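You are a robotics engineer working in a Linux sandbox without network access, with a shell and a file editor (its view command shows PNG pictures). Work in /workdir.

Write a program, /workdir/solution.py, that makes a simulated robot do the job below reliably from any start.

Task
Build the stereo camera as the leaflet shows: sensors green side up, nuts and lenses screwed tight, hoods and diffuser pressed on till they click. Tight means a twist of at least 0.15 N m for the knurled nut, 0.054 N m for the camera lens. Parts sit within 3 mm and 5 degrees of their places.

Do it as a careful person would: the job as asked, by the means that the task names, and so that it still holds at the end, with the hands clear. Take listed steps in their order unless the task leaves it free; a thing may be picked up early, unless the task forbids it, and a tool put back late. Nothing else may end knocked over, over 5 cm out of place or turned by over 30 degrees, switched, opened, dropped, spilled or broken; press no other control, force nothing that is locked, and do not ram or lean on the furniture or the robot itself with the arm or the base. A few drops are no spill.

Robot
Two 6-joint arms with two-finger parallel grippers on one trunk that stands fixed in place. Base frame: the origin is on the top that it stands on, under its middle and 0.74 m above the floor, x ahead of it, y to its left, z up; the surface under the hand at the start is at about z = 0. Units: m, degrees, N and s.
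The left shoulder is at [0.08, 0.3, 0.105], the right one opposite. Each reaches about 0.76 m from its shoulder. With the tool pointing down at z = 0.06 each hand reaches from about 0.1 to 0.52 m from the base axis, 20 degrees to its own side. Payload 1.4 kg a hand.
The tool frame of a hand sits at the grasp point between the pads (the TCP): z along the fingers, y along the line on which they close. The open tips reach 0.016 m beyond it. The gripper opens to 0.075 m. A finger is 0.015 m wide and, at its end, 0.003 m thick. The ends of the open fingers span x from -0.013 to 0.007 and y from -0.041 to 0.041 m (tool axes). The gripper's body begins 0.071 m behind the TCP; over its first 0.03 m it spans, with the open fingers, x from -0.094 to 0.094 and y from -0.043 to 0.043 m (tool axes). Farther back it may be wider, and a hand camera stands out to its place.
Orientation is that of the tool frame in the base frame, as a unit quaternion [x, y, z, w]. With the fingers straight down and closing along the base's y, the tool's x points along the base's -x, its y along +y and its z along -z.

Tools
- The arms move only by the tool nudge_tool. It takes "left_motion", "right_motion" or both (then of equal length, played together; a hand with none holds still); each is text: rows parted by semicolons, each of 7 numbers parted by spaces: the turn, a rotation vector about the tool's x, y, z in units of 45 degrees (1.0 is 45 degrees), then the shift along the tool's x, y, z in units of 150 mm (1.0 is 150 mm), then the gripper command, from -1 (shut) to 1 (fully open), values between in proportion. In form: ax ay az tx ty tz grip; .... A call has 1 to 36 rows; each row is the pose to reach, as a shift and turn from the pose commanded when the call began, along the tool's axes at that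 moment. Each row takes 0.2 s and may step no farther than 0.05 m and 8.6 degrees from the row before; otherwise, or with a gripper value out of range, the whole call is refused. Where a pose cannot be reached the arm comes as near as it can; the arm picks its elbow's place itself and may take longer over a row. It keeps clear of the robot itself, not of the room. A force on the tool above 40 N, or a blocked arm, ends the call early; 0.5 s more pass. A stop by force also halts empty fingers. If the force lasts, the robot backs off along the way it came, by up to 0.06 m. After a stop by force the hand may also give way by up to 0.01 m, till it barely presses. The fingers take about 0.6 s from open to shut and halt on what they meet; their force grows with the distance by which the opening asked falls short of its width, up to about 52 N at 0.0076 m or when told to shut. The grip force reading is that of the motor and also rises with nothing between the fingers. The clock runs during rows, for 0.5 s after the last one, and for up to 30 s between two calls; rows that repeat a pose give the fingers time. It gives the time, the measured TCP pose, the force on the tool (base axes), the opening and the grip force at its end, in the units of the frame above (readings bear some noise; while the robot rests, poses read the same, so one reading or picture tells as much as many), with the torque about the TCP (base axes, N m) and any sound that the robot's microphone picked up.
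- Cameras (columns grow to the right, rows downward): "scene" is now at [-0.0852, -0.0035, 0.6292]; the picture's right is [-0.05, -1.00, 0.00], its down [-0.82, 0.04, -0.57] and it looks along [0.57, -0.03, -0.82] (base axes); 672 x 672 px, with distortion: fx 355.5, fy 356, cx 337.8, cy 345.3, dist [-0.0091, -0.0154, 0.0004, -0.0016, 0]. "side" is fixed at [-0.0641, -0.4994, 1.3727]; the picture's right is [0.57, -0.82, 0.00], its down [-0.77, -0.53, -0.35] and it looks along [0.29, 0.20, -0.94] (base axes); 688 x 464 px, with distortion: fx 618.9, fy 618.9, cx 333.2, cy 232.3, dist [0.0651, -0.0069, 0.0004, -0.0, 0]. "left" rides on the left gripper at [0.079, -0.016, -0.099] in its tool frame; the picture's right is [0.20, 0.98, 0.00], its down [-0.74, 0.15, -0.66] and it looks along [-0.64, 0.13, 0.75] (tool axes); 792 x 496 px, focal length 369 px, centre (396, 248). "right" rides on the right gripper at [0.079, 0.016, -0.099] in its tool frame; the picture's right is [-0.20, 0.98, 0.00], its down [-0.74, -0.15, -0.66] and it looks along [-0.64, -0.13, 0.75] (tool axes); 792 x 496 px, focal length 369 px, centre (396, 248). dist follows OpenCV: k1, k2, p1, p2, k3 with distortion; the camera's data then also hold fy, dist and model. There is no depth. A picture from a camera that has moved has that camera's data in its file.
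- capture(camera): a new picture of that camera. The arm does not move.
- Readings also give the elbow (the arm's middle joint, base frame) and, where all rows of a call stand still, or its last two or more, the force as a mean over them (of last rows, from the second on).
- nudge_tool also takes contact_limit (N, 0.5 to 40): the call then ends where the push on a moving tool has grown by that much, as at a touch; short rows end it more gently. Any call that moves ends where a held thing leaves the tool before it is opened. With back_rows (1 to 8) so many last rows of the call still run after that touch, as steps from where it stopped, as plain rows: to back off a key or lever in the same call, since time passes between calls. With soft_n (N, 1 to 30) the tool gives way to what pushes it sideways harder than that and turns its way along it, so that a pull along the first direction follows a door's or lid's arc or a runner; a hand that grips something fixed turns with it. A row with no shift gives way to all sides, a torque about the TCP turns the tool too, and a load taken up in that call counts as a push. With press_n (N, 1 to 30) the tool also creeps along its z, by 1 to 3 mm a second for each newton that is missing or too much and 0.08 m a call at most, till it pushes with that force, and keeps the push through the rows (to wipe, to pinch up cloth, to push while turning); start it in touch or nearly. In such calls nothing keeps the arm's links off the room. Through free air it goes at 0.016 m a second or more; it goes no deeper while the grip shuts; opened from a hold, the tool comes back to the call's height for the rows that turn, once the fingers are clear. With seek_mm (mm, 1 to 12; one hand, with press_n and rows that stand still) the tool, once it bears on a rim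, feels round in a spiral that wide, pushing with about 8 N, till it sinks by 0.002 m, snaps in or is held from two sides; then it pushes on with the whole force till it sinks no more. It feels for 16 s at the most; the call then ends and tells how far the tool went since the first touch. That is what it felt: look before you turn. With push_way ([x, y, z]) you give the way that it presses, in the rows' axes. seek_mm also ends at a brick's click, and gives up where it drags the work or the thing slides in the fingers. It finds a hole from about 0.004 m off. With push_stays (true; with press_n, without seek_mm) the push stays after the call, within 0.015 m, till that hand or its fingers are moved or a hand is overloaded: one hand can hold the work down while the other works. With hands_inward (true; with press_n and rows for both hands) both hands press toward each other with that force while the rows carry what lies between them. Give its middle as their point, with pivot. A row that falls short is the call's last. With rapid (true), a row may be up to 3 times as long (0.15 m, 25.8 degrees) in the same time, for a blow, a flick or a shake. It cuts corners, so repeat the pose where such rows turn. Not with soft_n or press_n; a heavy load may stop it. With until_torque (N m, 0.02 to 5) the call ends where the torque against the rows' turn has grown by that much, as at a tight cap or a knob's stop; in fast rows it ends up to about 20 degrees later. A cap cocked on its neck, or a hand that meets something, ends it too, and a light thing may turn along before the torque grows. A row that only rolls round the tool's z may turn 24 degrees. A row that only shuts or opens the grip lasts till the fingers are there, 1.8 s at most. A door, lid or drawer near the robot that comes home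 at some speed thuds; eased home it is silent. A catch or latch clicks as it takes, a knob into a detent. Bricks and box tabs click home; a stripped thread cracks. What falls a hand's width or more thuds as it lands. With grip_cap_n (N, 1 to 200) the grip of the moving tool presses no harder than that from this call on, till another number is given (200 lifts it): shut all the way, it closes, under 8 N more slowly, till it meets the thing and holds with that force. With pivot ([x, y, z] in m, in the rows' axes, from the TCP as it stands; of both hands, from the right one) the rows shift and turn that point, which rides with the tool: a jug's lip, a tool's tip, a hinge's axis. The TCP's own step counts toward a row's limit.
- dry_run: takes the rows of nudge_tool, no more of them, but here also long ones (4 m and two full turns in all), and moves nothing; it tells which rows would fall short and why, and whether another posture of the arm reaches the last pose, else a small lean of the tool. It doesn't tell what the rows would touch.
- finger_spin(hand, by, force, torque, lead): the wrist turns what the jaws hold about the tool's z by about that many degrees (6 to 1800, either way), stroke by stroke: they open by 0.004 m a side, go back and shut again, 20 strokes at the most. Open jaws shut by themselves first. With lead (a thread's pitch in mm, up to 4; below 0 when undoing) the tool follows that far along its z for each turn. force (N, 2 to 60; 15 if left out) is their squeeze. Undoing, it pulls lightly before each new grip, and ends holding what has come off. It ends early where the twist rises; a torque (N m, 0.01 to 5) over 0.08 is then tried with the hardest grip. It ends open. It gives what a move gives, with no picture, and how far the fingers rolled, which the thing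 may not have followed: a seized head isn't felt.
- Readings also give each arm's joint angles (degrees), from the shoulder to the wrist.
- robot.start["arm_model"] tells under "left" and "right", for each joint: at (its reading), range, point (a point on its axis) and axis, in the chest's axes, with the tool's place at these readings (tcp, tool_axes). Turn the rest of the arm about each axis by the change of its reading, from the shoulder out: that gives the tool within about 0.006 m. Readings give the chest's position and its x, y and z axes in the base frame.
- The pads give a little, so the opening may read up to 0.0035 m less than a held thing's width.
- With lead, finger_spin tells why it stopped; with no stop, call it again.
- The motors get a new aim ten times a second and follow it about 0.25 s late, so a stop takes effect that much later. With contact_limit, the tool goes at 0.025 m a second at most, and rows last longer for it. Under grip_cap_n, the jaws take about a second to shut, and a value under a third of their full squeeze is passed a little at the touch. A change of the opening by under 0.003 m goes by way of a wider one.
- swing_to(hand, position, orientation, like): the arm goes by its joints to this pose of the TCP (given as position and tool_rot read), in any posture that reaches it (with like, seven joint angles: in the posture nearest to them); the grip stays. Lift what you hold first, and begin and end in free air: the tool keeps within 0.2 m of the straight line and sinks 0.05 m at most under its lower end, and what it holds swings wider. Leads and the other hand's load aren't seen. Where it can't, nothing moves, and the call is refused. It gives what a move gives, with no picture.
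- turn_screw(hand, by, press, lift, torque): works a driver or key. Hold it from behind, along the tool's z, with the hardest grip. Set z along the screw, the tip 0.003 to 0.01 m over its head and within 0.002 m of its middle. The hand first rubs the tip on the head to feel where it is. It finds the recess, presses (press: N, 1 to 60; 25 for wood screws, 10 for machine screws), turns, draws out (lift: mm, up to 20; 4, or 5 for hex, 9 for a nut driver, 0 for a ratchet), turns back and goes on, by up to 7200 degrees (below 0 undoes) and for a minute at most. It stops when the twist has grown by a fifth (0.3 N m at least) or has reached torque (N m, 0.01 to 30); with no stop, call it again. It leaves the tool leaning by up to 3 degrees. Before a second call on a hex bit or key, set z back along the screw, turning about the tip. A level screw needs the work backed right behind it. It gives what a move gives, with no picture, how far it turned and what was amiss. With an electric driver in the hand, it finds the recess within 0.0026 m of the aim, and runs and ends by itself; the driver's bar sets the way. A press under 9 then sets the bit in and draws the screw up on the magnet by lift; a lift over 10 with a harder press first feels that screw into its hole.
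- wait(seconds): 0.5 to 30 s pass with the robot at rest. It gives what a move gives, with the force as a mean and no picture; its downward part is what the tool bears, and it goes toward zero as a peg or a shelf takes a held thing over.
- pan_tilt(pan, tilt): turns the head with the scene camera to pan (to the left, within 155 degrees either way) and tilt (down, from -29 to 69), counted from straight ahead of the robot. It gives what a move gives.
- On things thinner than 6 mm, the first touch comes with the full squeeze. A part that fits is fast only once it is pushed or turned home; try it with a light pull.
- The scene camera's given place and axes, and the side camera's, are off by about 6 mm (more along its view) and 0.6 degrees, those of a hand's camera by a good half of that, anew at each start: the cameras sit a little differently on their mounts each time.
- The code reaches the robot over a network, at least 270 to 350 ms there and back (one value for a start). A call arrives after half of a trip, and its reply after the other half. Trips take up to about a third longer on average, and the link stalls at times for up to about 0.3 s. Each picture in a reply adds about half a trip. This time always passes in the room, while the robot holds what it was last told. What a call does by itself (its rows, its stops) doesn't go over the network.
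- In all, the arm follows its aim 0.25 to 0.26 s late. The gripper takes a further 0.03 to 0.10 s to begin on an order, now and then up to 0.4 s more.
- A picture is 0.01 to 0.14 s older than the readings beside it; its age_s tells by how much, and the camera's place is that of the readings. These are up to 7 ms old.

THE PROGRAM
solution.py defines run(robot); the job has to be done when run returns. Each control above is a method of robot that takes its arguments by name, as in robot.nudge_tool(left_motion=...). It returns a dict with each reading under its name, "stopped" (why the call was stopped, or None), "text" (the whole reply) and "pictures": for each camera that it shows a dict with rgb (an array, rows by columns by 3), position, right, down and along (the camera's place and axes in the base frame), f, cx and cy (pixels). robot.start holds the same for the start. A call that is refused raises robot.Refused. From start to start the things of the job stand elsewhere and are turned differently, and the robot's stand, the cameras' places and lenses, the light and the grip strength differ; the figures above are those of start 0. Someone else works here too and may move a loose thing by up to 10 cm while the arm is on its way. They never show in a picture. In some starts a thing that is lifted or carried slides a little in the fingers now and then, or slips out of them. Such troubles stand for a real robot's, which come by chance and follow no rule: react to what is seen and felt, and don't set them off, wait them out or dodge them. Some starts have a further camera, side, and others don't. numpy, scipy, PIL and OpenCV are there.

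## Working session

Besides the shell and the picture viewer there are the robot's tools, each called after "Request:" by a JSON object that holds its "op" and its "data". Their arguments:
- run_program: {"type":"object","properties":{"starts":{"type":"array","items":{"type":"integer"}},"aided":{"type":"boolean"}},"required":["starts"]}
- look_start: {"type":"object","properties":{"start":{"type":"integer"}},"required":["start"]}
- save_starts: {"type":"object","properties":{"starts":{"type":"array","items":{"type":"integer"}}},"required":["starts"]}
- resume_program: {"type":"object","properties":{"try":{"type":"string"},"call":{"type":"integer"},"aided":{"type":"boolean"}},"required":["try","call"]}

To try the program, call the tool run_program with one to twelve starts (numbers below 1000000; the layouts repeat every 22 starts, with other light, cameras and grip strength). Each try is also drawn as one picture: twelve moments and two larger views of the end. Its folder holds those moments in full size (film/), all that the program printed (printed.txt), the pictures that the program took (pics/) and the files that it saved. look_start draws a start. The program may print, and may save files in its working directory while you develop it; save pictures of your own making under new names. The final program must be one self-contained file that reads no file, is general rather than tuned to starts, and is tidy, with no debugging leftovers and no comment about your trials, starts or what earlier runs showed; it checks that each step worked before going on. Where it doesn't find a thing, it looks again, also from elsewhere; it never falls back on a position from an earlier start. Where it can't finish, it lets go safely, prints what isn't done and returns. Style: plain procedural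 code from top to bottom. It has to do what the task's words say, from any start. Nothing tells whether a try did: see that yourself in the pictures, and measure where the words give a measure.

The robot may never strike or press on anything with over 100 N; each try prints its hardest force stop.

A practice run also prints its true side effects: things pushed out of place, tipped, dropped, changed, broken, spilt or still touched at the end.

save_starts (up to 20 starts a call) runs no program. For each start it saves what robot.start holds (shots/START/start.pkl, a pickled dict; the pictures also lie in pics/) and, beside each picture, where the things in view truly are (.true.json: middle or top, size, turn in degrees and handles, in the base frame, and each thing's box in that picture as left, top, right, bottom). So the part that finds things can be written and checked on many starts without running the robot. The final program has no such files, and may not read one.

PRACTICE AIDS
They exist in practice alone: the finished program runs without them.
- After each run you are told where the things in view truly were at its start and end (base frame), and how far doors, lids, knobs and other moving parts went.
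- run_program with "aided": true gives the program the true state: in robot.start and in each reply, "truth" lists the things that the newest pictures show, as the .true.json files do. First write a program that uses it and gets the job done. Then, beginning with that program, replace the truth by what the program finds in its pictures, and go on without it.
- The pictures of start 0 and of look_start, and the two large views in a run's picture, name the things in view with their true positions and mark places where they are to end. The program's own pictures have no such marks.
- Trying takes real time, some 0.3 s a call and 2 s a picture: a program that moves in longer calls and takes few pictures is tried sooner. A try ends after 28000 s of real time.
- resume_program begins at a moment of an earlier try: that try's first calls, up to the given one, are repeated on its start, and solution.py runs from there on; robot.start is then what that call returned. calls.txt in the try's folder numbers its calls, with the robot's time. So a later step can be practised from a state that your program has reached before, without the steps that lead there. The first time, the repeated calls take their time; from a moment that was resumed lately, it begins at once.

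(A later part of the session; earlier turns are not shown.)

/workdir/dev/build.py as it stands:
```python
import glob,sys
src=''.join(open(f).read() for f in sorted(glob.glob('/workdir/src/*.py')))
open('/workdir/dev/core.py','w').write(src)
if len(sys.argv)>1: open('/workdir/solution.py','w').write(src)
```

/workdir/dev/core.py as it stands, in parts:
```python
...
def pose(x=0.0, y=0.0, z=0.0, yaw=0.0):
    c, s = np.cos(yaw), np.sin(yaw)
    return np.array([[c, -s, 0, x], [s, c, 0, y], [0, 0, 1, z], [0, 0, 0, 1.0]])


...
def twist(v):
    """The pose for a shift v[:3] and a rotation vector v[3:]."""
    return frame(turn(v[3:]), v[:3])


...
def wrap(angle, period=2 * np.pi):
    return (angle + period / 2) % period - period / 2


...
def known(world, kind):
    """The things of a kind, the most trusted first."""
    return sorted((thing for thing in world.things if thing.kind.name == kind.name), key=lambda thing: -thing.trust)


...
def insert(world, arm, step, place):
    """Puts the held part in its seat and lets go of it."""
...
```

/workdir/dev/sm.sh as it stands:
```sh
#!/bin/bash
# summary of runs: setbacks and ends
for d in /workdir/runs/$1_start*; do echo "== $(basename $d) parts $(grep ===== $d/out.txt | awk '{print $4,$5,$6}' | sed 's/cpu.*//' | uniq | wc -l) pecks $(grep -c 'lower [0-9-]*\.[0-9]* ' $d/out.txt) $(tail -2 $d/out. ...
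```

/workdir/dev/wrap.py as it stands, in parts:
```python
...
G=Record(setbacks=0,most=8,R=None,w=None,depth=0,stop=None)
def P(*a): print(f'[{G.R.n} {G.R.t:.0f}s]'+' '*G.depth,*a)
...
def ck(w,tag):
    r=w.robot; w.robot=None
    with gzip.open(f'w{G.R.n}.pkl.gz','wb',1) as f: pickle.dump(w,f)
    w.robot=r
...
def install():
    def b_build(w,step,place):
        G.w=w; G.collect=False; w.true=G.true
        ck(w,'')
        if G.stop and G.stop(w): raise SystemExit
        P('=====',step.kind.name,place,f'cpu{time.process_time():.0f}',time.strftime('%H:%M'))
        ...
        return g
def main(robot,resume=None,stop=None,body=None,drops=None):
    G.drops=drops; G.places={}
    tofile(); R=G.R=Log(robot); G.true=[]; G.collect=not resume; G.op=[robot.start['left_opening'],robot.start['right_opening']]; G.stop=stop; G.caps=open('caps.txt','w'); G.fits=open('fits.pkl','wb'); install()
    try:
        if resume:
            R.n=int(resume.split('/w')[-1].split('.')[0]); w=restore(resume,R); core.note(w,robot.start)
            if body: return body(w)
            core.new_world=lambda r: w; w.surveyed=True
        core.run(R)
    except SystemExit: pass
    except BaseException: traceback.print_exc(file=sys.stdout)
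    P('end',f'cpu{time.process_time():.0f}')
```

View /workdir/view/c.png

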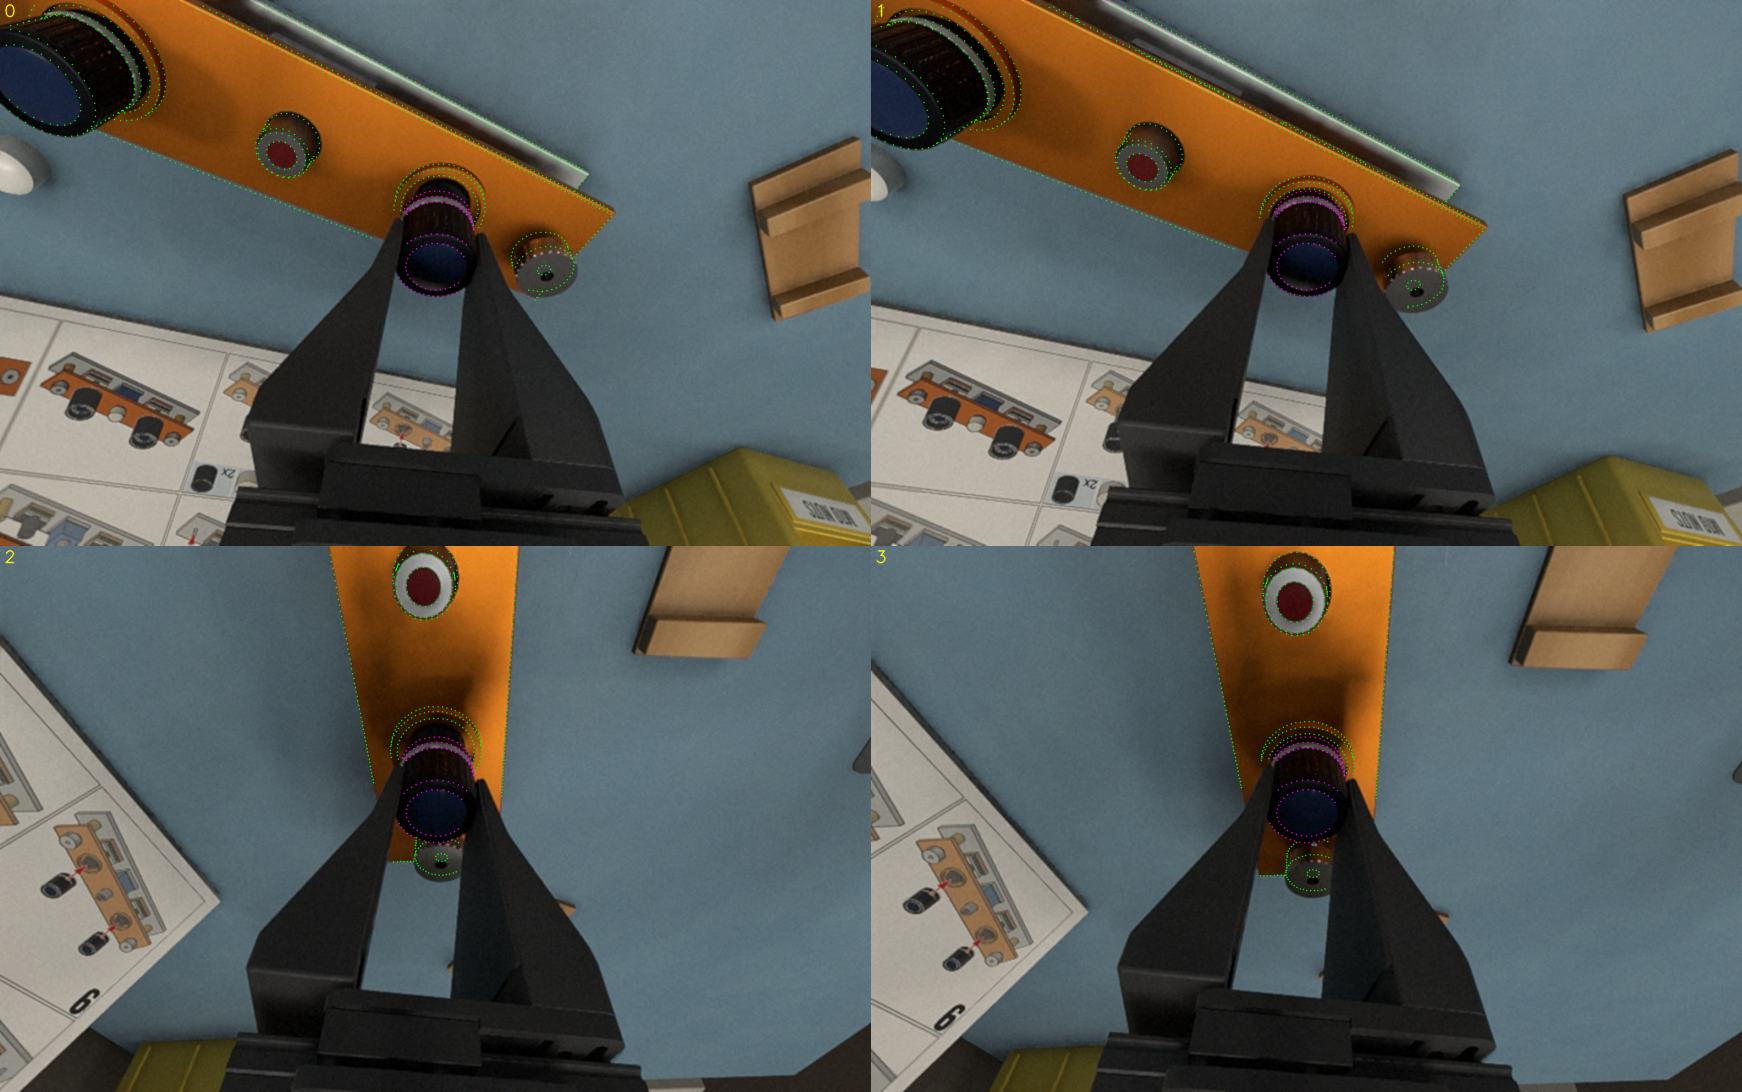

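```bash
cd /workdir; python - <<'E'
s=open('dev/wrap.py').read()
s=s.replace("        ck(w,'')\n        if G.stop","        if G.flip and step.kind.name=='hood':\n            G.flip=False; t=core.known(w,step.kind)[0]; t.spot=Record(pose=t.spot.pose@twist((0,0,36,np.pi,0,0))); P('FLIP')\n        ck(w,'')\n        if G.stop")
s=s.replace("def main(robot,resume=None,stop=None,body=None,drops=None):\n","def main(robot,resume=None,stop=None,body=None,drops=None,flip=False):\n    G.flip=flip\n")
open('dev/wrap.py','w').write(s)
E
cat > solution.py <<'E'
import sys,os
sys.path.insert(0,'/workdir/dev')
import wrap
def run(robot):
    wrap.main(robot,flip=int(os.getcwd().split('start')[-1]) in (130,116))
E
python dev/build.py; cd dev; timeout 200 python t_plan.py 104 2>&1 | tail -2; df -h /workdir | tail -1; rm -rf ../runs/033_*/pics ../runs/03[01]_*/pics
```

```text
104: boar l0 boar l12 filt l0 filt l0 hold l0 hold l12 proj l0 spac l0 spac l0 plat l0 nut l0[l0/230] nut l18[l0/240] lens l0[l0/230] lens l0[l0/240] hood l0 hood l24 diff l0  11s rows 853
/dev/vda        252G  7.1G   75G   9% /
```

Request:
{"op": "run_program", "data": {"starts": [112,113,114,115,116,117,118,120,121,129,130,133], "aided": true}}

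```text
start 112: the program ran to its end; ended at 1635 s after 964 calls; force stops 0; side effects: none; picture: runs/039_start112/film.png
truly, at the start (base frame, m): camera back plate middle [0.341, 0.253, 0.027], turned -87.0 degrees; sensor board middle [0.224, 0.527, 0.004], turned -100.0 degrees; light filter middle [0.308, 0.522, 0.016], turned -99.0 degrees; lens holder middle [0.427, 0.505, 0.012], turned 123.0 degrees; brass spacer middle [0.465, 0.163, 0.015], turned -110.0 degrees; sensor board middle [0.331, 0.634, 0.004], turned -117.0 degrees; light filter middle [0.296, 0.449, 0.016], turned -99.0 degrees; lens holder middle [0.112, 0.424, 0.012], turned -132.0 degrees; brass spacer middle [0.483, 0.593, 0.015], turned -68.0 degrees; blue projector middle [0.479, 0.426, 0.023], turned -87.0 degrees; orange front plate middle [0.239, 0.215, 0.019], turned -91.0 degrees; knurled nut middle [0.587, 0.041, 0.008], turned -78.0 degrees; camera lens middle [0.415, 0.018, 0.017], turned 124.0 degrees; lens hood middle [0.386, -0.166, 0.018], turned -80.0 degrees; knurled nut middle [0.486, 0.219, 0.008], turned 101.0 degrees; camera lens middle [0.285, 0.023, 0.017], turned 5.0 degrees
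truly, at the end (base frame, m): camera back plate middle [0.337, 0.252, 0.027], turned -89.0 degrees; sensor board middle [0.337, 0.192, 0.012], turned 90.0 degrees; light filter middle [0.336, 0.312, 0.018], turned -89.0 degrees; lens holder middle [0.336, 0.312, 0.032], turned 90.0 degrees; brass spacer middle [0.335, 0.359, 0.022], turned -95.0 degrees; sensor board middle [0.336, 0.312, 0.012], turned -89.0 degrees; light filter middle [0.337, 0.192, 0.018], turned 90.0 degrees; lens holder middle [0.337, 0.192, 0.032], turned -90.0 degrees; brass spacer middle [0.337, 0.144, 0.022], turned -157.0 degrees; blue projector middle [0.337, 0.252, 0.031], turned -180.0 degrees; orange front plate middle [0.336, 0.252, 0.041], turned -90.0 degrees; knurled nut middle [0.337, 0.144, 0.049], turned -140.0 degrees; camera lens middle [0.336, 0.312, 0.054], turned 95.0 degrees; lens hood middle [0.336, 0.192, 0.06], turned -19.0 degrees; knurled nut middle [0.336, 0.36, 0.049], turned 152.0 degrees; camera lens middle [0.337, 0.192, 0.054], turned -38.0 degrees

start 113: the program ran to its end; ended at 1643 s after 940 calls; force stops 0; side effects: none; picture: runs/039_start113/film.png
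truly, at the start (base frame, m): camera back plate middle [0.334, 0.262, 0.027], turned -90.0 degrees; sensor board middle [0.22, 0.494, 0.004], turned 36.0 degrees; light filter middle [0.36, 0.535, 0.016], turned -98.0 degrees; lens holder middle [0.156, 0.528, 0.012], turned -32.0 degrees; brass spacer middle [0.38, 0.607, 0.015], turned -54.0 degrees; sensor board middle [0.436, 0.476, 0.004], turned -170.0 degrees; light filter middle [0.35, 0.461, 0.016], turned -98.0 degrees; lens holder middle [0.412, 0.226, 0.012], turned 135.0 degrees; brass spacer middle [0.562, 0.542, 0.015], turned 144.0 degrees; blue projector middle [0.514, 0.489, 0.023], turned 43.0 degrees; orange front plate middle [0.236, 0.212, 0.019], turned -95.0 degrees; knurled nut middle [0.448, 0.366, 0.008], turned -120.0 degrees; camera lens middle [0.449, 0.134, 0.017], turned -165.0 degrees; lens hood middle [0.243, 0.023, 0.018], turned 173.0 degrees; knurled nut middle [0.326, 0.083, 0.008], turned 156.0 degrees; camera lens middle [0.46, -0.123, 0.017], turned -152.0 degrees
truly, at the end (base frame, m): camera back plate middle [0.337, 0.264, 0.027], turned -91.0 degrees; sensor board middle [0.336, 0.204, 0.012], turned -91.0 degrees; light filter middle [0.338, 0.324, 0.018], turned -91.0 degrees; lens holder middle [0.336, 0.204, 0.032], turned -92.0 degrees; brass spacer middle [0.335, 0.156, 0.022], turned -41.0 degrees; sensor board middle [0.338, 0.324, 0.012], turned -91.0 degrees; light filter middle [0.336, 0.204, 0.018], turned 89.0 degrees; lens holder middle [0.338, 0.324, 0.032], turned 90.0 degrees; brass spacer middle [0.339, 0.372, 0.022], turned 113.0 degrees; blue projector middle [0.337, 0.264, 0.031], turned -1.0 degrees; orange front plate middle [0.337, 0.264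, 0.041], turned -91.0 degrees; knurled nut middle [0.335, 0.156, 0.049], turned -84.0 degrees; camera lens middle [0.336, 0.204, 0.054], turned 118.0 degrees; lens hood middle [0.336, 0.204, 0.06], turned -157.0 degrees; knurled nut middle [0.339, 0.372, 0.049], turned 112.0 degrees; camera lens middle [0.338, 0.324, 0.054], turned 13.0 degrees

start 114: the program ran to its end; ended at 1978 s after 1154 calls; force stops 0; side effects: none; picture: runs/039_start114/film.png
truly, at the start (base frame, m): camera back plate middle [0.38, -0.124, 0.027], turned -40.0 degrees; sensor board middle [0.336, 0.138, 0.004], turned -6.0 degrees; light filter middle [0.173, 0.188, 0.016], turned -63.0 degrees; lens holder middle [0.099, 0.02, 0.012], turned -157.0 degrees; brass spacer middle [0.124, 0.068, 0.015], turned 86.0 degrees; sensor board middle [0.115, -0.049, 0.004], turned 63.0 degrees; light filter middle [0.207, 0.122, 0.016], turned -63.0 degrees; lens holder middle [0.385, 0.083, 0.012], turned -83.0 degrees; brass spacer middle [0.237, -0.293, 0.015], turned 44.0 degrees; blue projector middle [0.475, -0.048, 0.023], turned -64.0 degrees; orange front plate middle [0.301, -0.166, 0.019], turned -45.0 degrees; knurled nut middle [0.261, 0.032, 0.008], turned 170.0 degrees; camera lens middle [0.614, -0.223, 0.017], turned -68.0 degrees; lens hood middle [0.313, -0.404, 0.018], turned -110.0 degrees; knurled nut middle [0.546, -0.366, 0.008], turned -98.0 degrees; camera lens middle [0.5, -0.339, 0.017], turned 123.0 degrees
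truly, at the end (base frame, m): camera back plate middle [0.379, -0.126, 0.027], turned -42.0 degrees; sensor board middle [0.334, -0.086, 0.012], turned 138.0 degrees; light filter middle [0.423, -0.167, 0.018], turned 138.0 degrees; lens holder middle [0.334, -0.086, 0.032], turned -42.0 degrees; brass spacer middle [0.299, -0.053, 0.022], turned 27.0 degrees; sensor board middle [0.423, -0.167, 0.012], turned -42.0 degrees; light filter middle [0.334, -0.086, 0.018], turned 138.0 degrees; lens holder middle [0.423, -0.166, 0.032], turned -44.0 degrees; brass spacer middle [0.458, -0.199, 0.022], turned -43.0 degrees; blue projector middle [0.379, -0.126, 0.031], turned -42.0 degrees; orange front plate middle [0.379, -0.126, 0.041], turned -42.0 degrees; knurled nut middle [0.298, -0.054, 0.049], turned -143.0 degrees; camera lens middle [0.423, -0.166, 0.054], turned -17.0 degrees; lens hood middle [0.334, -0.086, 0.06], turned -33.0 degrees; knurled nut middle [0.459, -0.199, 0.049], turned -108.0 degrees; camera lens middle [0.334, -0.086, 0.054], turned 96.0 degrees

start 115: the program ran to its end; ended at 2536 s after 1434 calls; force stops 0; side effects: none; picture: runs/039_start115/film.png
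truly, at the start (base frame, m): camera back plate middle [0.357, -0.112, 0.027], turned -48.0 degrees; sensor board middle [0.204, 0.253, 0.004], turned -147.0 degrees; light filter middle [0.269, 0.198, 0.016], turned -69.0 degrees; lens holder middle [0.07, -0.15, 0.012], turned 77.0 degrees; brass spacer middle [0.405, 0.088, 0.015], turned 33.0 degrees; sensor board middle [0.185, -0.04, 0.004], turned -178.0 degrees; light filter middle [0.295, 0.129, 0.016], turned -69.0 degrees; lens holder middle [0.241, -0.252, 0.012], turned 105.0 degrees; brass spacer middle [0.299, 0.051, 0.015], turned 106.0 degrees; blue projector middle [0.485, 0.011, 0.023], turned -89.0 degrees; orange front plate middle [0.301, -0.166, 0.019], turned -45.0 degrees; knurled nut middle [0.524, -0.104, 0.008], turned 173.0 degrees; camera lens middle [0.317, -0.354, 0.017], turned -7.0 degrees; lens hood middle [0.527, -0.397, 0.018], turned -131.0 degrees; knurled nut middle [0.42, 0.043, 0.008], turned -28.0 degrees; camera lens middle [0.748, -0.308, 0.017], turned 169.0 degrees
truly, at the end (base frame, m): camera back plate middle [0.358, -0.111, 0.027], turned -50.0 degrees; sensor board middle [0.396, -0.157, 0.012], turned -50.0 degrees; light filter middle [0.396, -0.157, 0.018], turned 130.0 degrees; lens holder middle [0.397, -0.157, 0.032], turned 131.0 degrees; brass spacer middle [0.427, -0.193, 0.022], turned -28.0 degrees; sensor board middle [0.319, -0.065, 0.012], turned 131.0 degrees; light filter middle [0.319, -0.065, 0.018], turned -49.0 degrees; brass spacer middle [0.288, -0.028, 0.022], turned -179.0 degrees; blue projector middle [0.358, -0.11, 0.031], turned -140.0 degrees; orange front plate middle [0.357, -0.111, 0.041], turned -50.0 degrees; knurled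 nut middle [0.428, -0.193, 0.049], turned -151.0 degrees; camera lens middle [0.319, -0.065, 0.054], turned 77.0 degrees; lens hood middle [0.318, -0.065, 0.06], turned -61.0 degrees; knurled nut middle [0.288, -0.028, 0.049], turned -73.0 degrees; camera lens middle [0.397, -0.157, 0.054], turned -105.0 degrees; lens hood middle [0.396, -0.156, 0.06], turned 129.0 degrees

start 116: the program ran to its end; ended at 1951 s after 1143 calls; force stops 0; side effects: none; picture: runs/039_start116/film.png
truly, at the start (base frame, m): camera back plate middle [0.445, -0.163, 0.027], turned -45.0 degrees; sensor board middle [0.371, 0.04, 0.004], turned -30.0 degrees; light filter middle [0.23, 0.051, 0.016], turned -29.0 degrees; lens holder middle [0.307, 0.127, 0.012], turned 17.0 degrees; brass spacer middle [0.203, -0.024, 0.015], turned 38.0 degrees; sensor board middle [0.133, 0.105, 0.004], turned -88.0 degrees; light filter middle [0.295, 0.015, 0.016], turned -29.0 degrees; lens holder middle [0.235, -0.076, 0.012], turned 105.0 degrees; brass spacer middle [0.158, -0.231, 0.015], turned 107.0 degrees; blue projector middle [0.241, -0.205, 0.023], turned -76.0 degrees; orange front plate middle [0.359, -0.22, 0.019], turned -46.0 degrees; knurled nut middle [0.58, -0.099, 0.008], turned -20.0 degrees; camera lens middle [0.415, -0.476, 0.017], turned -29.0 degrees; lens hood middle [0.7, -0.304, 0.018], turned -55.0 degrees; knurled nut middle [0.55, -0.304, 0.008], turned 127.0 degrees; camera lens middle [0.675, -0.197, 0.017], turned 175.0 degrees
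truly, at the end (base frame, m): camera back plate middle [0.443, -0.162, 0.027], turned -47.0 degrees; sensor board middle [0.402, -0.119, 0.012], turned -46.0 degrees; light filter middle [0.484, -0.205, 0.018], turned -47.0 degrees; lens holder middle [0.484, -0.205, 0.032], turned -48.0 degrees; brass spacer middle [0.517, -0.241, 0.022], turned 25.0 degrees; sensor board middle [0.484, -0.206, 0.012], turned 133.0 degrees; light filter middle [0.402, -0.119, 0.018], turned -46.0 degrees; lens holder middle [0.402, -0.118, 0.032], turned 133.0 degrees; brass spacer middle [0.369, -0.084, 0.022], turned 110.0 degrees; blue projector middle [0.443, -0.162, 0.031], turned -136.0 degrees; orange front plate middle [0.442, -0.162, 0.041], turned -47.0 degrees; knurled nut middle [0.517, -0.24, 0.049], turned -46.0 degrees; camera lens middle [0.402, -0.118, 0.054], turned 28.0 degrees; lens hood middle [0.401, -0.118, 0.06], turned 40.0 degrees; knurled nut middle [0.369, -0.083, 0.049], turned -74.0 degrees; camera lens middle [0.484, -0.205, 0.054], turned -143.0 degrees

start 117: the program ran to its end; ended at 1732 s after 949 calls; force stops 0; side effects: none; picture: runs/039_start117/film.png
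truly, at the start (base frame, m): camera back plate middle [0.33, -0.231, 0.027], turned -92.0 degrees; sensor board middle [0.164, -0.018, 0.004], turned 92.0 degrees; light filter middle [0.389, 0.083, 0.016], turned -74.0 degrees; lens holder middle [0.236, 0.153, 0.012], turned 97.0 degrees; brass spacer middle [0.395, -0.393, 0.015], turned 69.0 degrees; sensor board middle [0.219, 0.05, 0.004], turned -151.0 degrees; light filter middle [0.41, 0.012, 0.016], turned -74.0 degrees; lens holder middle [0.492, 0.102, 0.012], turned -88.0 degrees; brass spacer middle [0.566, 0.031, 0.015], turned 34.0 degrees; blue projector middle [0.424, -0.444, 0.023], turned -171.0 degrees; orange front plate middle [0.237, -0.19, 0.019], turned -85.0 degrees; knurled nut middle [0.493, -0.02, 0.008], turned 58.0 degrees; camera lens middle [0.419, -0.178, 0.017], turned 33.0 degrees; lens hood middle [0.294, -0.553, 0.018], turned 160.0 degrees; knurled nut middle [0.157, -0.289, 0.008], turned -93.0 degrees; camera lens middle [0.233, -0.464, 0.017], turned -39.0 degrees
truly, at the end (base frame, m): camera back plate middle [0.33, -0.231, 0.027], turned -93.0 degrees; sensor board middle [0.333, -0.171, 0.012], turned 87.0 degrees; light filter middle [0.333, -0.171, 0.018], turned -93.0 degrees; lens holder middle [0.327, -0.292, 0.032], turned 87.0 degrees; sensor board middle [0.327, -0.291, 0.012], turned -93.0 degrees; light filter middle [0.327, -0.291, 0.018], turned -93.0 degrees; lens holder middle [0.333, -0.171, 0.032], turned -93.0 degrees; brass spacer middle [0.335, -0.124, 0.022], turned -8.0 degrees; blue projector middle [0.33, -0.231, 0.031], turned -93.0 degrees; orange front plate middle [0.33, -0.231, 0.041], turned -93.0 degrees; knurled nut middle [0.325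, -0.339, 0.049], turned -105.0 degrees; camera lens middle [0.327, -0.292, 0.054], turned -32.0 degrees; lens hood middle [0.333, -0.171, 0.06], turned 158.0 degrees; knurled nut middle [0.335, -0.124, 0.049], turned -45.0 degrees; camera lens middle [0.333, -0.171, 0.054], turned 110.0 degrees; lens hood middle [0.327, -0.291, 0.06], turned -141.0 degrees

start 118: the program ran to its end; ended at 1867 s after 1054 calls; force stops 0; side effects: none; picture: runs/039_start118/film.png
truly, at the start (base frame, m): camera back plate middle [0.395, 0.019, 0.027], turned 179.0 degrees; sensor board middle [-0.056, 0.105, 0.004], turned -94.0 degrees; light filter middle [0.15, 0.067, 0.016], turned -11.0 degrees; lens holder middle [0.372, 0.222, 0.012], turned 46.0 degrees; brass spacer middle [0.129, -0.013, 0.015], turned 13.0 degrees; sensor board middle [0.445, -0.13, 0.004], turned 145.0 degrees; light filter middle [0.222, 0.053, 0.016], turned -11.0 degrees; lens holder middle [0.287, 0.156, 0.012], turned -83.0 degrees; brass spacer middle [0.129, -0.064, 0.015], turned 39.0 degrees; blue projector middle [0.472, 0.15, 0.023], turned 34.0 degrees; orange front plate middle [0.38, -0.055, 0.019], turned 0.0 degrees; knurled nut middle [0.309, -0.167, 0.008], turned 99.0 degrees; camera lens middle [0.611, 0.153, 0.017], turned 164.0 degrees; lens hood middle [0.549, 0.118, 0.018], turned 95.0 degrees; knurled nut middle [0.347, 0.16, 0.008], turned -125.0 degrees; camera lens middle [0.625, -0.205, 0.017], turned -33.0 degrees
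truly, at the end (base frame, m): camera back plate middle [0.396, 0.022, 0.027], turned -179.0 degrees; sensor board middle [0.456, 0.022, 0.012], turned -179.0 degrees; light filter middle [0.456, 0.023, 0.018], turned 0.0 degrees; lens holder middle [0.456, 0.022, 0.032], turned -1.0 degrees; brass spacer middle [0.288, 0.02, 0.022], turned 38.0 degrees; sensor board middle [0.336, 0.021, 0.012], turned -180.0 degrees; light filter middle [0.335, 0.021, 0.018], turned 0.0 degrees; lens holder middle [0.336, 0.021, 0.032], turned 180.0 degrees; brass spacer middle [0.504, 0.023, 0.022], turned 7.0 degrees; blue projector middle [0.395, 0.022, 0.031], turned 91.0 degrees; orange front plate middle [0.396, 0.022, 0.041], turned 1.0 degrees; knurled nut middle [0.504, 0.023, 0.049], turned 46.0 degrees; camera lens middle [0.336, 0.021, 0.054], turned -132.0 degrees; lens hood middle [0.336, 0.021, 0.06], turned 124.0 degrees; knurled nut middle [0.288, 0.02, 0.049], turned 170.0 degrees; camera lens middle [0.456, 0.022, 0.054], turned 53.0 degrees

start 120: the program ran to its end; ended at 1648 s after 973 calls; force stops 0; side effects: none; picture: runs/039_start120/film.png
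truly, at the start (base frame, m): camera back plate middle [0.327, -0.248, 0.027], turned -91.0 degrees; sensor board middle [0.222, 0.05, 0.004], turned -121.0 degrees; light filter middle [0.378, -0.008, 0.016], turned -122.0 degrees; lens holder middle [0.281, 0.113, 0.012], turned 158.0 degrees; brass spacer middle [0.479, 0.116, 0.015], turned 1.0 degrees; sensor board middle [0.574, 0.056, 0.004], turned -130.0 degrees; light filter middle [0.339, -0.071, 0.016], turned -122.0 degrees; lens holder middle [0.481, -0.132, 0.012], turned -168.0 degrees; brass spacer middle [0.426, -0.177, 0.015], turned 167.0 degrees; blue projector middle [0.494, -0.256, 0.023], turned -18.0 degrees; orange front plate middle [0.201, -0.238, 0.019], turned -96.0 degrees; knurled nut middle [0.417, -0.228, 0.008], turned 144.0 degrees; camera lens middle [0.475, -0.482, 0.017], turned -28.0 degrees; lens hood middle [0.375, -0.622, 0.018], turned -50.0 degrees; knurled nut middle [0.395, -0.372, 0.008], turned 120.0 degrees; camera lens middle [0.29, -0.436, 0.017], turned 12.0 degrees
truly, at the end (base frame, m): camera back plate middle [0.329, -0.249, 0.027], turned -93.0 degrees; sensor board middle [0.326, -0.309, 0.012], turned 87.0 degrees; light filter middle [0.331, -0.189, 0.018], turned -93.0 degrees; lens holder middle [0.332, -0.189, 0.032], turned -94.0 degrees; brass spacer middle [0.334, -0.14, 0.022], turned -62.0 degrees; sensor board middle [0.332, -0.189, 0.012], turned -93.0 degrees; light filter middle [0.326, -0.308, 0.018], turned 87.0 degrees; lens holder middle [0.326, -0.309, 0.032], turned 87.0 degrees; brass spacer middle [0.325, -0.357, 0.022], turned 151.0 degrees; blue projector middle [0.329, -0.249, 0.031], turned -93.0 degrees; orange front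 plate middle [0.329, -0.249, 0.041], turned -93.0 degrees; knurled nut middle [0.324, -0.357, 0.049], turned 10.0 degrees; camera lens middle [0.332, -0.189, 0.054], turned 118.0 degrees; lens hood middle [0.332, -0.189, 0.06], turned -4.0 degrees; knurled nut middle [0.334, -0.141, 0.049], turned 61.0 degrees; camera lens middle [0.326, -0.309, 0.054], turned 40.0 degrees

start 121: the program ran to its end; ended at 1687 s after 1025 calls; force stops 0; side effects: none; picture: runs/039_start121/film.png
truly, at the start (base frame, m): camera back plate middle [0.334, 0.259, 0.027], turned -96.0 degrees; sensor board middle [0.161, 0.543, 0.004], turned -161.0 degrees; light filter middle [0.294, 0.561, 0.016], turned -122.0 degrees; lens holder middle [0.469, 0.206, 0.012], turned 132.0 degrees; brass spacer middle [0.333, 0.043, 0.015], turned 132.0 degrees; sensor board middle [0.199, 0.404, 0.004], turned -140.0 degrees; light filter middle [0.254, 0.498, 0.016], turned -122.0 degrees; lens holder middle [0.303, 0.643, 0.012], turned 18.0 degrees; brass spacer middle [0.168, 0.106, 0.015], turned -116.0 degrees; blue projector middle [0.504, 0.451, 0.023], turned 172.0 degrees; orange front plate middle [0.242, 0.213, 0.019], turned -91.0 degrees; knurled nut middle [0.499, 0.277, 0.008], turned 50.0 degrees; camera lens middle [0.18, -0.131, 0.017], turned 40.0 degrees; lens hood middle [0.554, 0.004, 0.018], turned -81.0 degrees; knurled nut middle [0.368, -0.145, 0.008], turned 40.0 degrees; camera lens middle [0.177, 0.042, 0.017], turned -82.0 degrees
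truly, at the end (base frame, m): camera back plate middle [0.335, 0.26, 0.027], turned -99.0 degrees; sensor board middle [0.344, 0.319, 0.012], turned -99.0 degrees; light filter middle [0.326, 0.2, 0.018], turned 81.0 degrees; lens holder middle [0.344, 0.319, 0.032], turned -100.0 degrees; brass spacer middle [0.352, 0.367, 0.022], turned 126.0 degrees; sensor board middle [0.326, 0.2, 0.012], turned 81.0 degrees; light filter middle [0.344, 0.319, 0.018], turned -99.0 degrees; lens holder middle [0.326, 0.201, 0.032], turned -100.0 degrees; brass spacer middle [0.319, 0.153, 0.022], turned -17.0 degrees; blue projector middle [0.335, 0.26, 0.031], turned 81.0 degrees; orange front plate middle [0.335, 0.26, 0.041], turned -99.0 degrees; knurled nut middle [0.318, 0.153, 0.049], turned 77.0 degrees; camera lens middle [0.326, 0.201, 0.054], turned -180.0 degrees; lens hood middle [0.345, 0.319, 0.06], turned -75.0 degrees; knurled nut middle [0.352, 0.367, 0.049], turned 77.0 degrees; camera lens middle [0.344, 0.319, 0.054], turned -73.0 degrees

start 129: the program ran to its end; ended at 1916 s after 1150 calls; force stops 0; side effects: none; picture: runs/039_start129/film.png
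truly, at the start (base frame, m): camera back plate middle [0.389, -0.137, 0.027], turned -50.0 degrees; sensor board middle [0.183, -0.249, 0.004], turned 155.0 degrees; light filter middle [0.234, 0.22, 0.016], turned -73.0 degrees; lens holder middle [0.156, -0.017, 0.012], turned -66.0 degrees; brass spacer middle [0.206, -0.044, 0.015], turned -92.0 degrees; sensor board middle [0.083, -0.166, 0.004], turned -162.0 degrees; light filter middle [0.256, 0.149, 0.016], turned -73.0 degrees; lens holder middle [0.32, 0.072, 0.012], turned 130.0 degrees; brass spacer middle [0.477, 0.012, 0.015], turned 153.0 degrees; blue projector middle [0.395, 0.036, 0.023], turned 25.0 degrees; orange front plate middle [0.301, -0.166, 0.019], turned -45.0 degrees; knurled nut middle [0.147, -0.104, 0.008], turned 91.0 degrees; camera lens middle [0.505, -0.099, 0.017], turned 23.0 degrees; lens hood middle [0.341, -0.302, 0.018], turned -139.0 degrees; knurled nut middle [0.58, -0.09, 0.008], turned -60.0 degrees; camera lens middle [0.557, -0.399, 0.017], turned 40.0 degrees
truly, at the end (base frame, m): camera back plate middle [0.394, -0.134, 0.027], turned -52.0 degrees; sensor board middle [0.357, -0.087, 0.012], turned 128.0 degrees; light filter middle [0.431, -0.181, 0.018], turned 127.0 degrees; lens holder middle [0.357, -0.087, 0.032], turned -54.0 degrees; brass spacer middle [0.328, -0.049, 0.022], turned 17.0 degrees; sensor board middle [0.431, -0.182, 0.012], turned -53.0 degrees; light filter middle [0.357, -0.087, 0.018], turned 128.0 degrees; lens holder middle [0.431, -0.182, 0.032], turned 126.0 degrees; brass spacer middle [0.46, -0.22, 0.022], turned 101.0 degrees; blue projector middle [0.394, -0.134, 0.031], turned 38.0 degrees; orange front plate middle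 [0.394, -0.135, 0.041], turned -52.0 degrees; knurled nut middle [0.328, -0.049, 0.049], turned 123.0 degrees; camera lens middle [0.357, -0.087, 0.054], turned -62.0 degrees; lens hood middle [0.358, -0.087, 0.06], turned -86.0 degrees; knurled nut middle [0.46, -0.22, 0.049], turned -25.0 degrees; camera lens middle [0.431, -0.182, 0.054], turned 1.0 degrees

start 130: the program ran to its end; ended at 1939 s after 1094 calls; force stops 0; side effects: none; picture: runs/039_start130/film.png
truly, at the start (base frame, m): camera back plate middle [0.332, -0.224, 0.027], turned -84.0 degrees; sensor board middle [0.289, 0.191, 0.004], turned 20.0 degrees; light filter middle [0.31, 0.035, 0.016], turned -89.0 degrees; lens holder middle [0.513, -0.211, 0.012], turned -110.0 degrees; brass spacer middle [0.455, -0.129, 0.015], turned 180.0 degrees; sensor board middle [0.485, 0.136, 0.004], turned 6.0 degrees; light filter middle [0.311, -0.039, 0.016], turned -89.0 degrees; lens holder middle [0.318, 0.103, 0.012], turned -86.0 degrees; brass spacer middle [0.44, -0.171, 0.015], turned 81.0 degrees; blue projector middle [0.234, 0.025, 0.023], turned -89.0 degrees; orange front plate middle [0.23, -0.22, 0.019], turned -92.0 degrees; knurled nut middle [0.586, 0.053, 0.008], turned 118.0 degrees; camera lens middle [0.426, -0.247, 0.017], turned 91.0 degrees; lens hood middle [0.221, -0.518, 0.018], turned -167.0 degrees; knurled nut middle [0.466, -0.068, 0.008], turned 54.0 degrees; camera lens middle [0.111, -0.545, 0.017], turned -110.0 degrees
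truly, at the end (base frame, m): camera back plate middle [0.333, -0.222, 0.027], turned -85.0 degrees; sensor board middle [0.339, -0.282, 0.012], turned -85.0 degrees; light filter middle [0.329, -0.162, 0.018], turned -85.0 degrees; lens holder middle [0.338, -0.281, 0.032], turned 93.0 degrees; brass spacer middle [0.342, -0.33, 0.022], turned 74.0 degrees; sensor board middle [0.329, -0.162, 0.012], turned -85.0 degrees; light filter middle [0.338, -0.282, 0.018], turned 95.0 degrees; lens holder middle [0.329, -0.162, 0.032], turned -85.0 degrees; brass spacer middle [0.325, -0.114, 0.022], turned 120.0 degrees; blue projector middle [0.333, -0.222, 0.031], turned -85.0 degrees; orange front plate middle [0.333, -0.221, 0.041], turned -85.0 degrees; knurled nut middle [0.342, -0.33, 0.049], turned 43.0 degrees; camera lens middle [0.329, -0.162, 0.054], turned 34.0 degrees; lens hood middle [0.328, -0.162, 0.06], turned -27.0 degrees; knurled nut middle [0.324, -0.114, 0.049], turned -28.0 degrees; camera lens middle [0.338, -0.281, 0.054], turned 13.0 degrees

start 133: the program ran to its end; ended at 1527 s after 895 calls; force stops 0; side effects: none; picture: runs/039_start133/film.png
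truly, at the start (base frame, m): camera back plate middle [0.35, 0.262, 0.027], turned -90.0 degrees; sensor board middle [0.232, 0.488, 0.004], turned 44.0 degrees; light filter middle [0.398, 0.539, 0.016], turned -102.0 degrees; lens holder middle [0.303, 0.45, 0.012], turned -177.0 degrees; brass spacer middle [0.497, 0.556, 0.015], turned -123.0 degrees; sensor board middle [0.151, 0.337, 0.004], turned 92.0 degrees; light filter middle [0.383, 0.467, 0.016], turned -102.0 degrees; lens holder middle [0.467, 0.461, 0.012], turned -49.0 degrees; brass spacer middle [0.169, 0.399, 0.015], turned -3.0 degrees; blue projector middle [0.409, 0.011, 0.023], turned -19.0 degrees; orange front plate middle [0.264, 0.219, 0.019], turned -84.0 degrees; knurled nut middle [0.161, 0.153, 0.008], turned -71.0 degrees; camera lens middle [0.484, 0.214, 0.017], turned -41.0 degrees; lens hood middle [0.179, 0.245, 0.018], turned -99.0 degrees; knurled nut middle [0.433, 0.171, 0.008], turned -86.0 degrees; camera lens middle [0.408, 0.107, 0.017], turned -87.0 degrees
truly, at the end (base frame, m): camera back plate middle [0.347, 0.263, 0.027], turned -92.0 degrees; sensor board middle [0.349, 0.322, 0.012], turned 87.0 degrees; light filter middle [0.345, 0.202, 0.018], turned 88.0 degrees; lens holder middle [0.349, 0.323, 0.032], turned -91.0 degrees; brass spacer middle [0.343, 0.155, 0.022], turned -172.0 degrees; sensor board middle [0.345, 0.202, 0.012], turned -92.0 degrees; light filter middle [0.349, 0.323, 0.018], turned -92.0 degrees; lens holder middle [0.345, 0.202, 0.032], turned -93.0 degrees; brass spacer middle [0.351, 0.37, 0.022], turned -17.0 degrees; blue projector middle [0.348, 0.262, 0.031], turned -92.0 degrees; orange front plate middle [0.347,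 0.263, 0.041], turned -92.0 degrees; knurled nut middle [0.343, 0.155, 0.049], turned -157.0 degrees; camera lens middle [0.345, 0.202, 0.054], turned -149.0 degrees; lens hood middle [0.349, 0.323, 0.06], turned -131.0 degrees; knurled nut middle [0.351, 0.37, 0.049], turned -36.0 degrees; camera lens middle [0.349, 0.323, 0.054], turned -43.0 degrees
```

```bash
cd /workdir; dev/sm.sh 039 2>&1 | cut -c1-220 | head -120
```

```text
== 039_start112 parts 17 pecks 41 The camera is built. [964 1634s] end cpu108 
    spacer 108 [357 568s] SETBACK the fingers did not shut on the spacer as they should ['main', 'run', 'build_in', 'pick', 'take_up']
== 039_start113 parts 17 pecks 40 The camera is built. [940 1643s] end cpu98 
== 039_start114 parts 17 pecks 80 The camera is built. [1154 1978s] end cpu109 
    sensor board [84 170s] SETBACK the sensor board is not clear from close by ['run', 'main', 'run', 'build_in', 'pick']
    sensor board [148 335s] SETBACK the sensor board stuck on its way in ['main', 'run', 'build_in', 'insert', 'slide_home']
== 039_start115 parts 17 pecks 84 The camera is built. [1434 2536s] end cpu167 
    hood -60 [930 1644s] SETBACK the hood did not click ['main', 'run', 'build_in', 'insert', 'press_home']
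    hood -60 [946 1674s] SETBACK the hood did not click ['main', 'run', 'build_in', 'insert', 'press_home']
    hood -60 [1041 1848s] SETBACK the hood did not click ['main', 'run', 'build_in', 'insert', 'press_home']
    hood -60 [1085 1931s] SETBACK no free way was found ['build_in', 'pick', 'approach', 'go_over', 'travel']
    hood -60 [1139 2024s] SETBACK the hood did not click ['main', 'run', 'build_in', 'insert', 'press_home']
    hood 60 [1270 2260s] SETBACK the hood did not click ['main', 'run', 'build_in', 'insert', 'press_home']
    hood 60 [1285 2289s] SETBACK the hood did not click ['main', 'run', 'build_in', 'insert', 'press_home']
== 039_start116 parts 17 pecks 58 The camera is built. [1143 1951s] end cpu117 
    hood -60 [945 1636s] SETBACK the hood did not click ['main', 'run', 'build_in', 'insert', 'press_home']
    hood -60 [960 1662s] SETBACK the hood did not click ['main', 'run', 'build_in', 'insert', 'press_home']
    diffuser 0 [1096 1875s] SETBACK the diffuser is not clear from close by ['run', 'main', 'run', 'build_in', 'pick']
== 039_start117 parts 17 pecks 72 The camera is built. [949 1731s] end cpu97 
    spacer 108 [425 759s] SETBACK the spacer stuck on its way in ['main', 'run', 'build_in', 'insert', 'slide_home']
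== 039_start118 parts 17 pecks 41 The camera is built. [1054 1867s] end cpu131 
== 039_start120 parts 17 pecks 46 The camera is built. [973 1648s] end cpu98 
    sensor board [99 205s] SETBACK the part left the fingers ['insert', 'line_up', 'go_over', 'travel', 'play']
== 039_start121 parts 17 pecks 43 The camera is built. [1025 1687s] end cpu110 
    projector 0 [299 469s] SETBACK the fingers did not shut on the projector as they should ['main', 'run', 'build_in', 'pick', 'take_up']
    projector 0 [300 471s] SETBACK the arm was stopped on its way ['recover', 'park', 'travel', 'rise', 'follow']
    projector 0 [301 472s] SETBACK the arm was stopped on its way ['recover', 'park', 'travel', 'rise', 'follow']
    projector 0 [302 473s] SETBACK the arm was stopped on its way ['recover', 'park', 'travel', 'rise', 'follow']
    projector 0 [303 474s] SETBACK the arm was stopped on its way ['recover', 'park', 'travel', 'rise', 'follow']
    projector 0 [304 475s] SETBACK the arm was stopped on its way ['recover', 'park', 'travel', 'rise', 'follow']
== 039_start129 parts 17 pecks 79 The camera is built. [1150 1916s] end cpu98 
    sensor board [116 211s] SETBACK the arm was stopped on its way ['run', 'build_in', 'pick', 'take_up', 'follow']
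    diffuser 0 [1129 1883s] SETBACK the diffuser found no way in ['main', 'run', 'build_in', 'insert', 'find_way_in']
== 039_start130 parts 16 pecks 66 [1094 1939s] too many setbacks [1094 1939s] end cpu119 
    hood -60 [890 1588s] SETBACK the hood did not click ['main', 'run', 'build_in', 'insert', 'press_home']
    hood 60 [948 1708s] SETBACK there is no place to look from ['approach', 'search', '<genexpr>', 'look_near', 'look_at']
    hood 60 [948 1708s] SETBACK there is no place to look from ['approach', 'search', '<genexpr>', 'look_near', 'look_at']
    hood 60 [948 1708s] SETBACK there is no place to look from ['approach', 'search', '<genexpr>', 'look_near', 'look_at']
    hood 60 [979 1760s] SETBACK the hood is not clear from close by ['run', 'main', 'run', 'build_in', 'pick']
    hood 60 [998 1785s] SETBACK the hood is not clear from close by ['run', 'main', 'run', 'build_in', 'pick']
    hood 60 [1014 1809s] SETBACK the hood is not clear from close by ['run', 'main', 'run', 'build_in', 'pick']
    hood 60 [1030 1834s] SETBACK the hood is not clear from close by ['run', 'main', 'run', 'build_in', 'pick']
    hood 60 [1046 1860s] SETBACK the hood is not clear from close by ['run', 'main', 'run', 'build_in', 'pick']
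== 039_start133 parts 17 pecks 42 The camera is built. [895 1527s] end cpu93 
```

```bash
cd /workdir; cat dev/sm.sh; cat dev/build.py; wc -l src/*; ls runs | tail -15; cat solution.py
```

```text
#!/bin/bash
# summary of runs: setbacks and ends
for d in /workdir/runs/$1_start*; do echo "== $(basename $d) parts $(grep ===== $d/out.txt | awk '{print $4,$5,$6}' | sed 's/cpu.*//' | uniq | wc -l) pecks $(grep -c 'lower [0-9-]*\.[0-9]* ' $d/out.txt) $(tail -2 $d/out.txt | tr '\n' ' ' | cut -c1-110)"; awk '/=====/{s=$4" "$5} /SETBACK|Error/{print "   ",s,substr($0,1,'${2:-150}')}' $d/out.txt | head -${3:-9}; done
import glob,sys
src=''.join(open(f).read() for f in sorted(glob.glob('/workdir/src/*.py')))
open('/workdir/dev/core.py','w').write(src)
if len(sys.argv)>1: open('/workdir/solution.py','w').write(src)
   218 src/a_base.py
   110 src/b_parts.py
   206 src/c_edges.py
   110 src/d_motion.py
   135 src/e_views.py
   248 src/f_detect.py
   255 src/g_space.py
   253 src/h_survey.py
   207 src/hb_stray.py
   206 src/i_plan.py
   127 src/j_handle.py
   307 src/l_build.py
  2382 total
038_start35
038_start57
038_start79
039_start112
039_start113
039_start114
039_start115
039_start116
039_start117
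039_start118
039_start120
039_start121
039_start129
039_start130
039_start133
import sys,os
sys.path.insert(0,'/workdir/dev')
import wrap
def run(robot):
    wrap.main(robot,flip=int(os.getcwd().split('start')[-1]) in (130,116))
```

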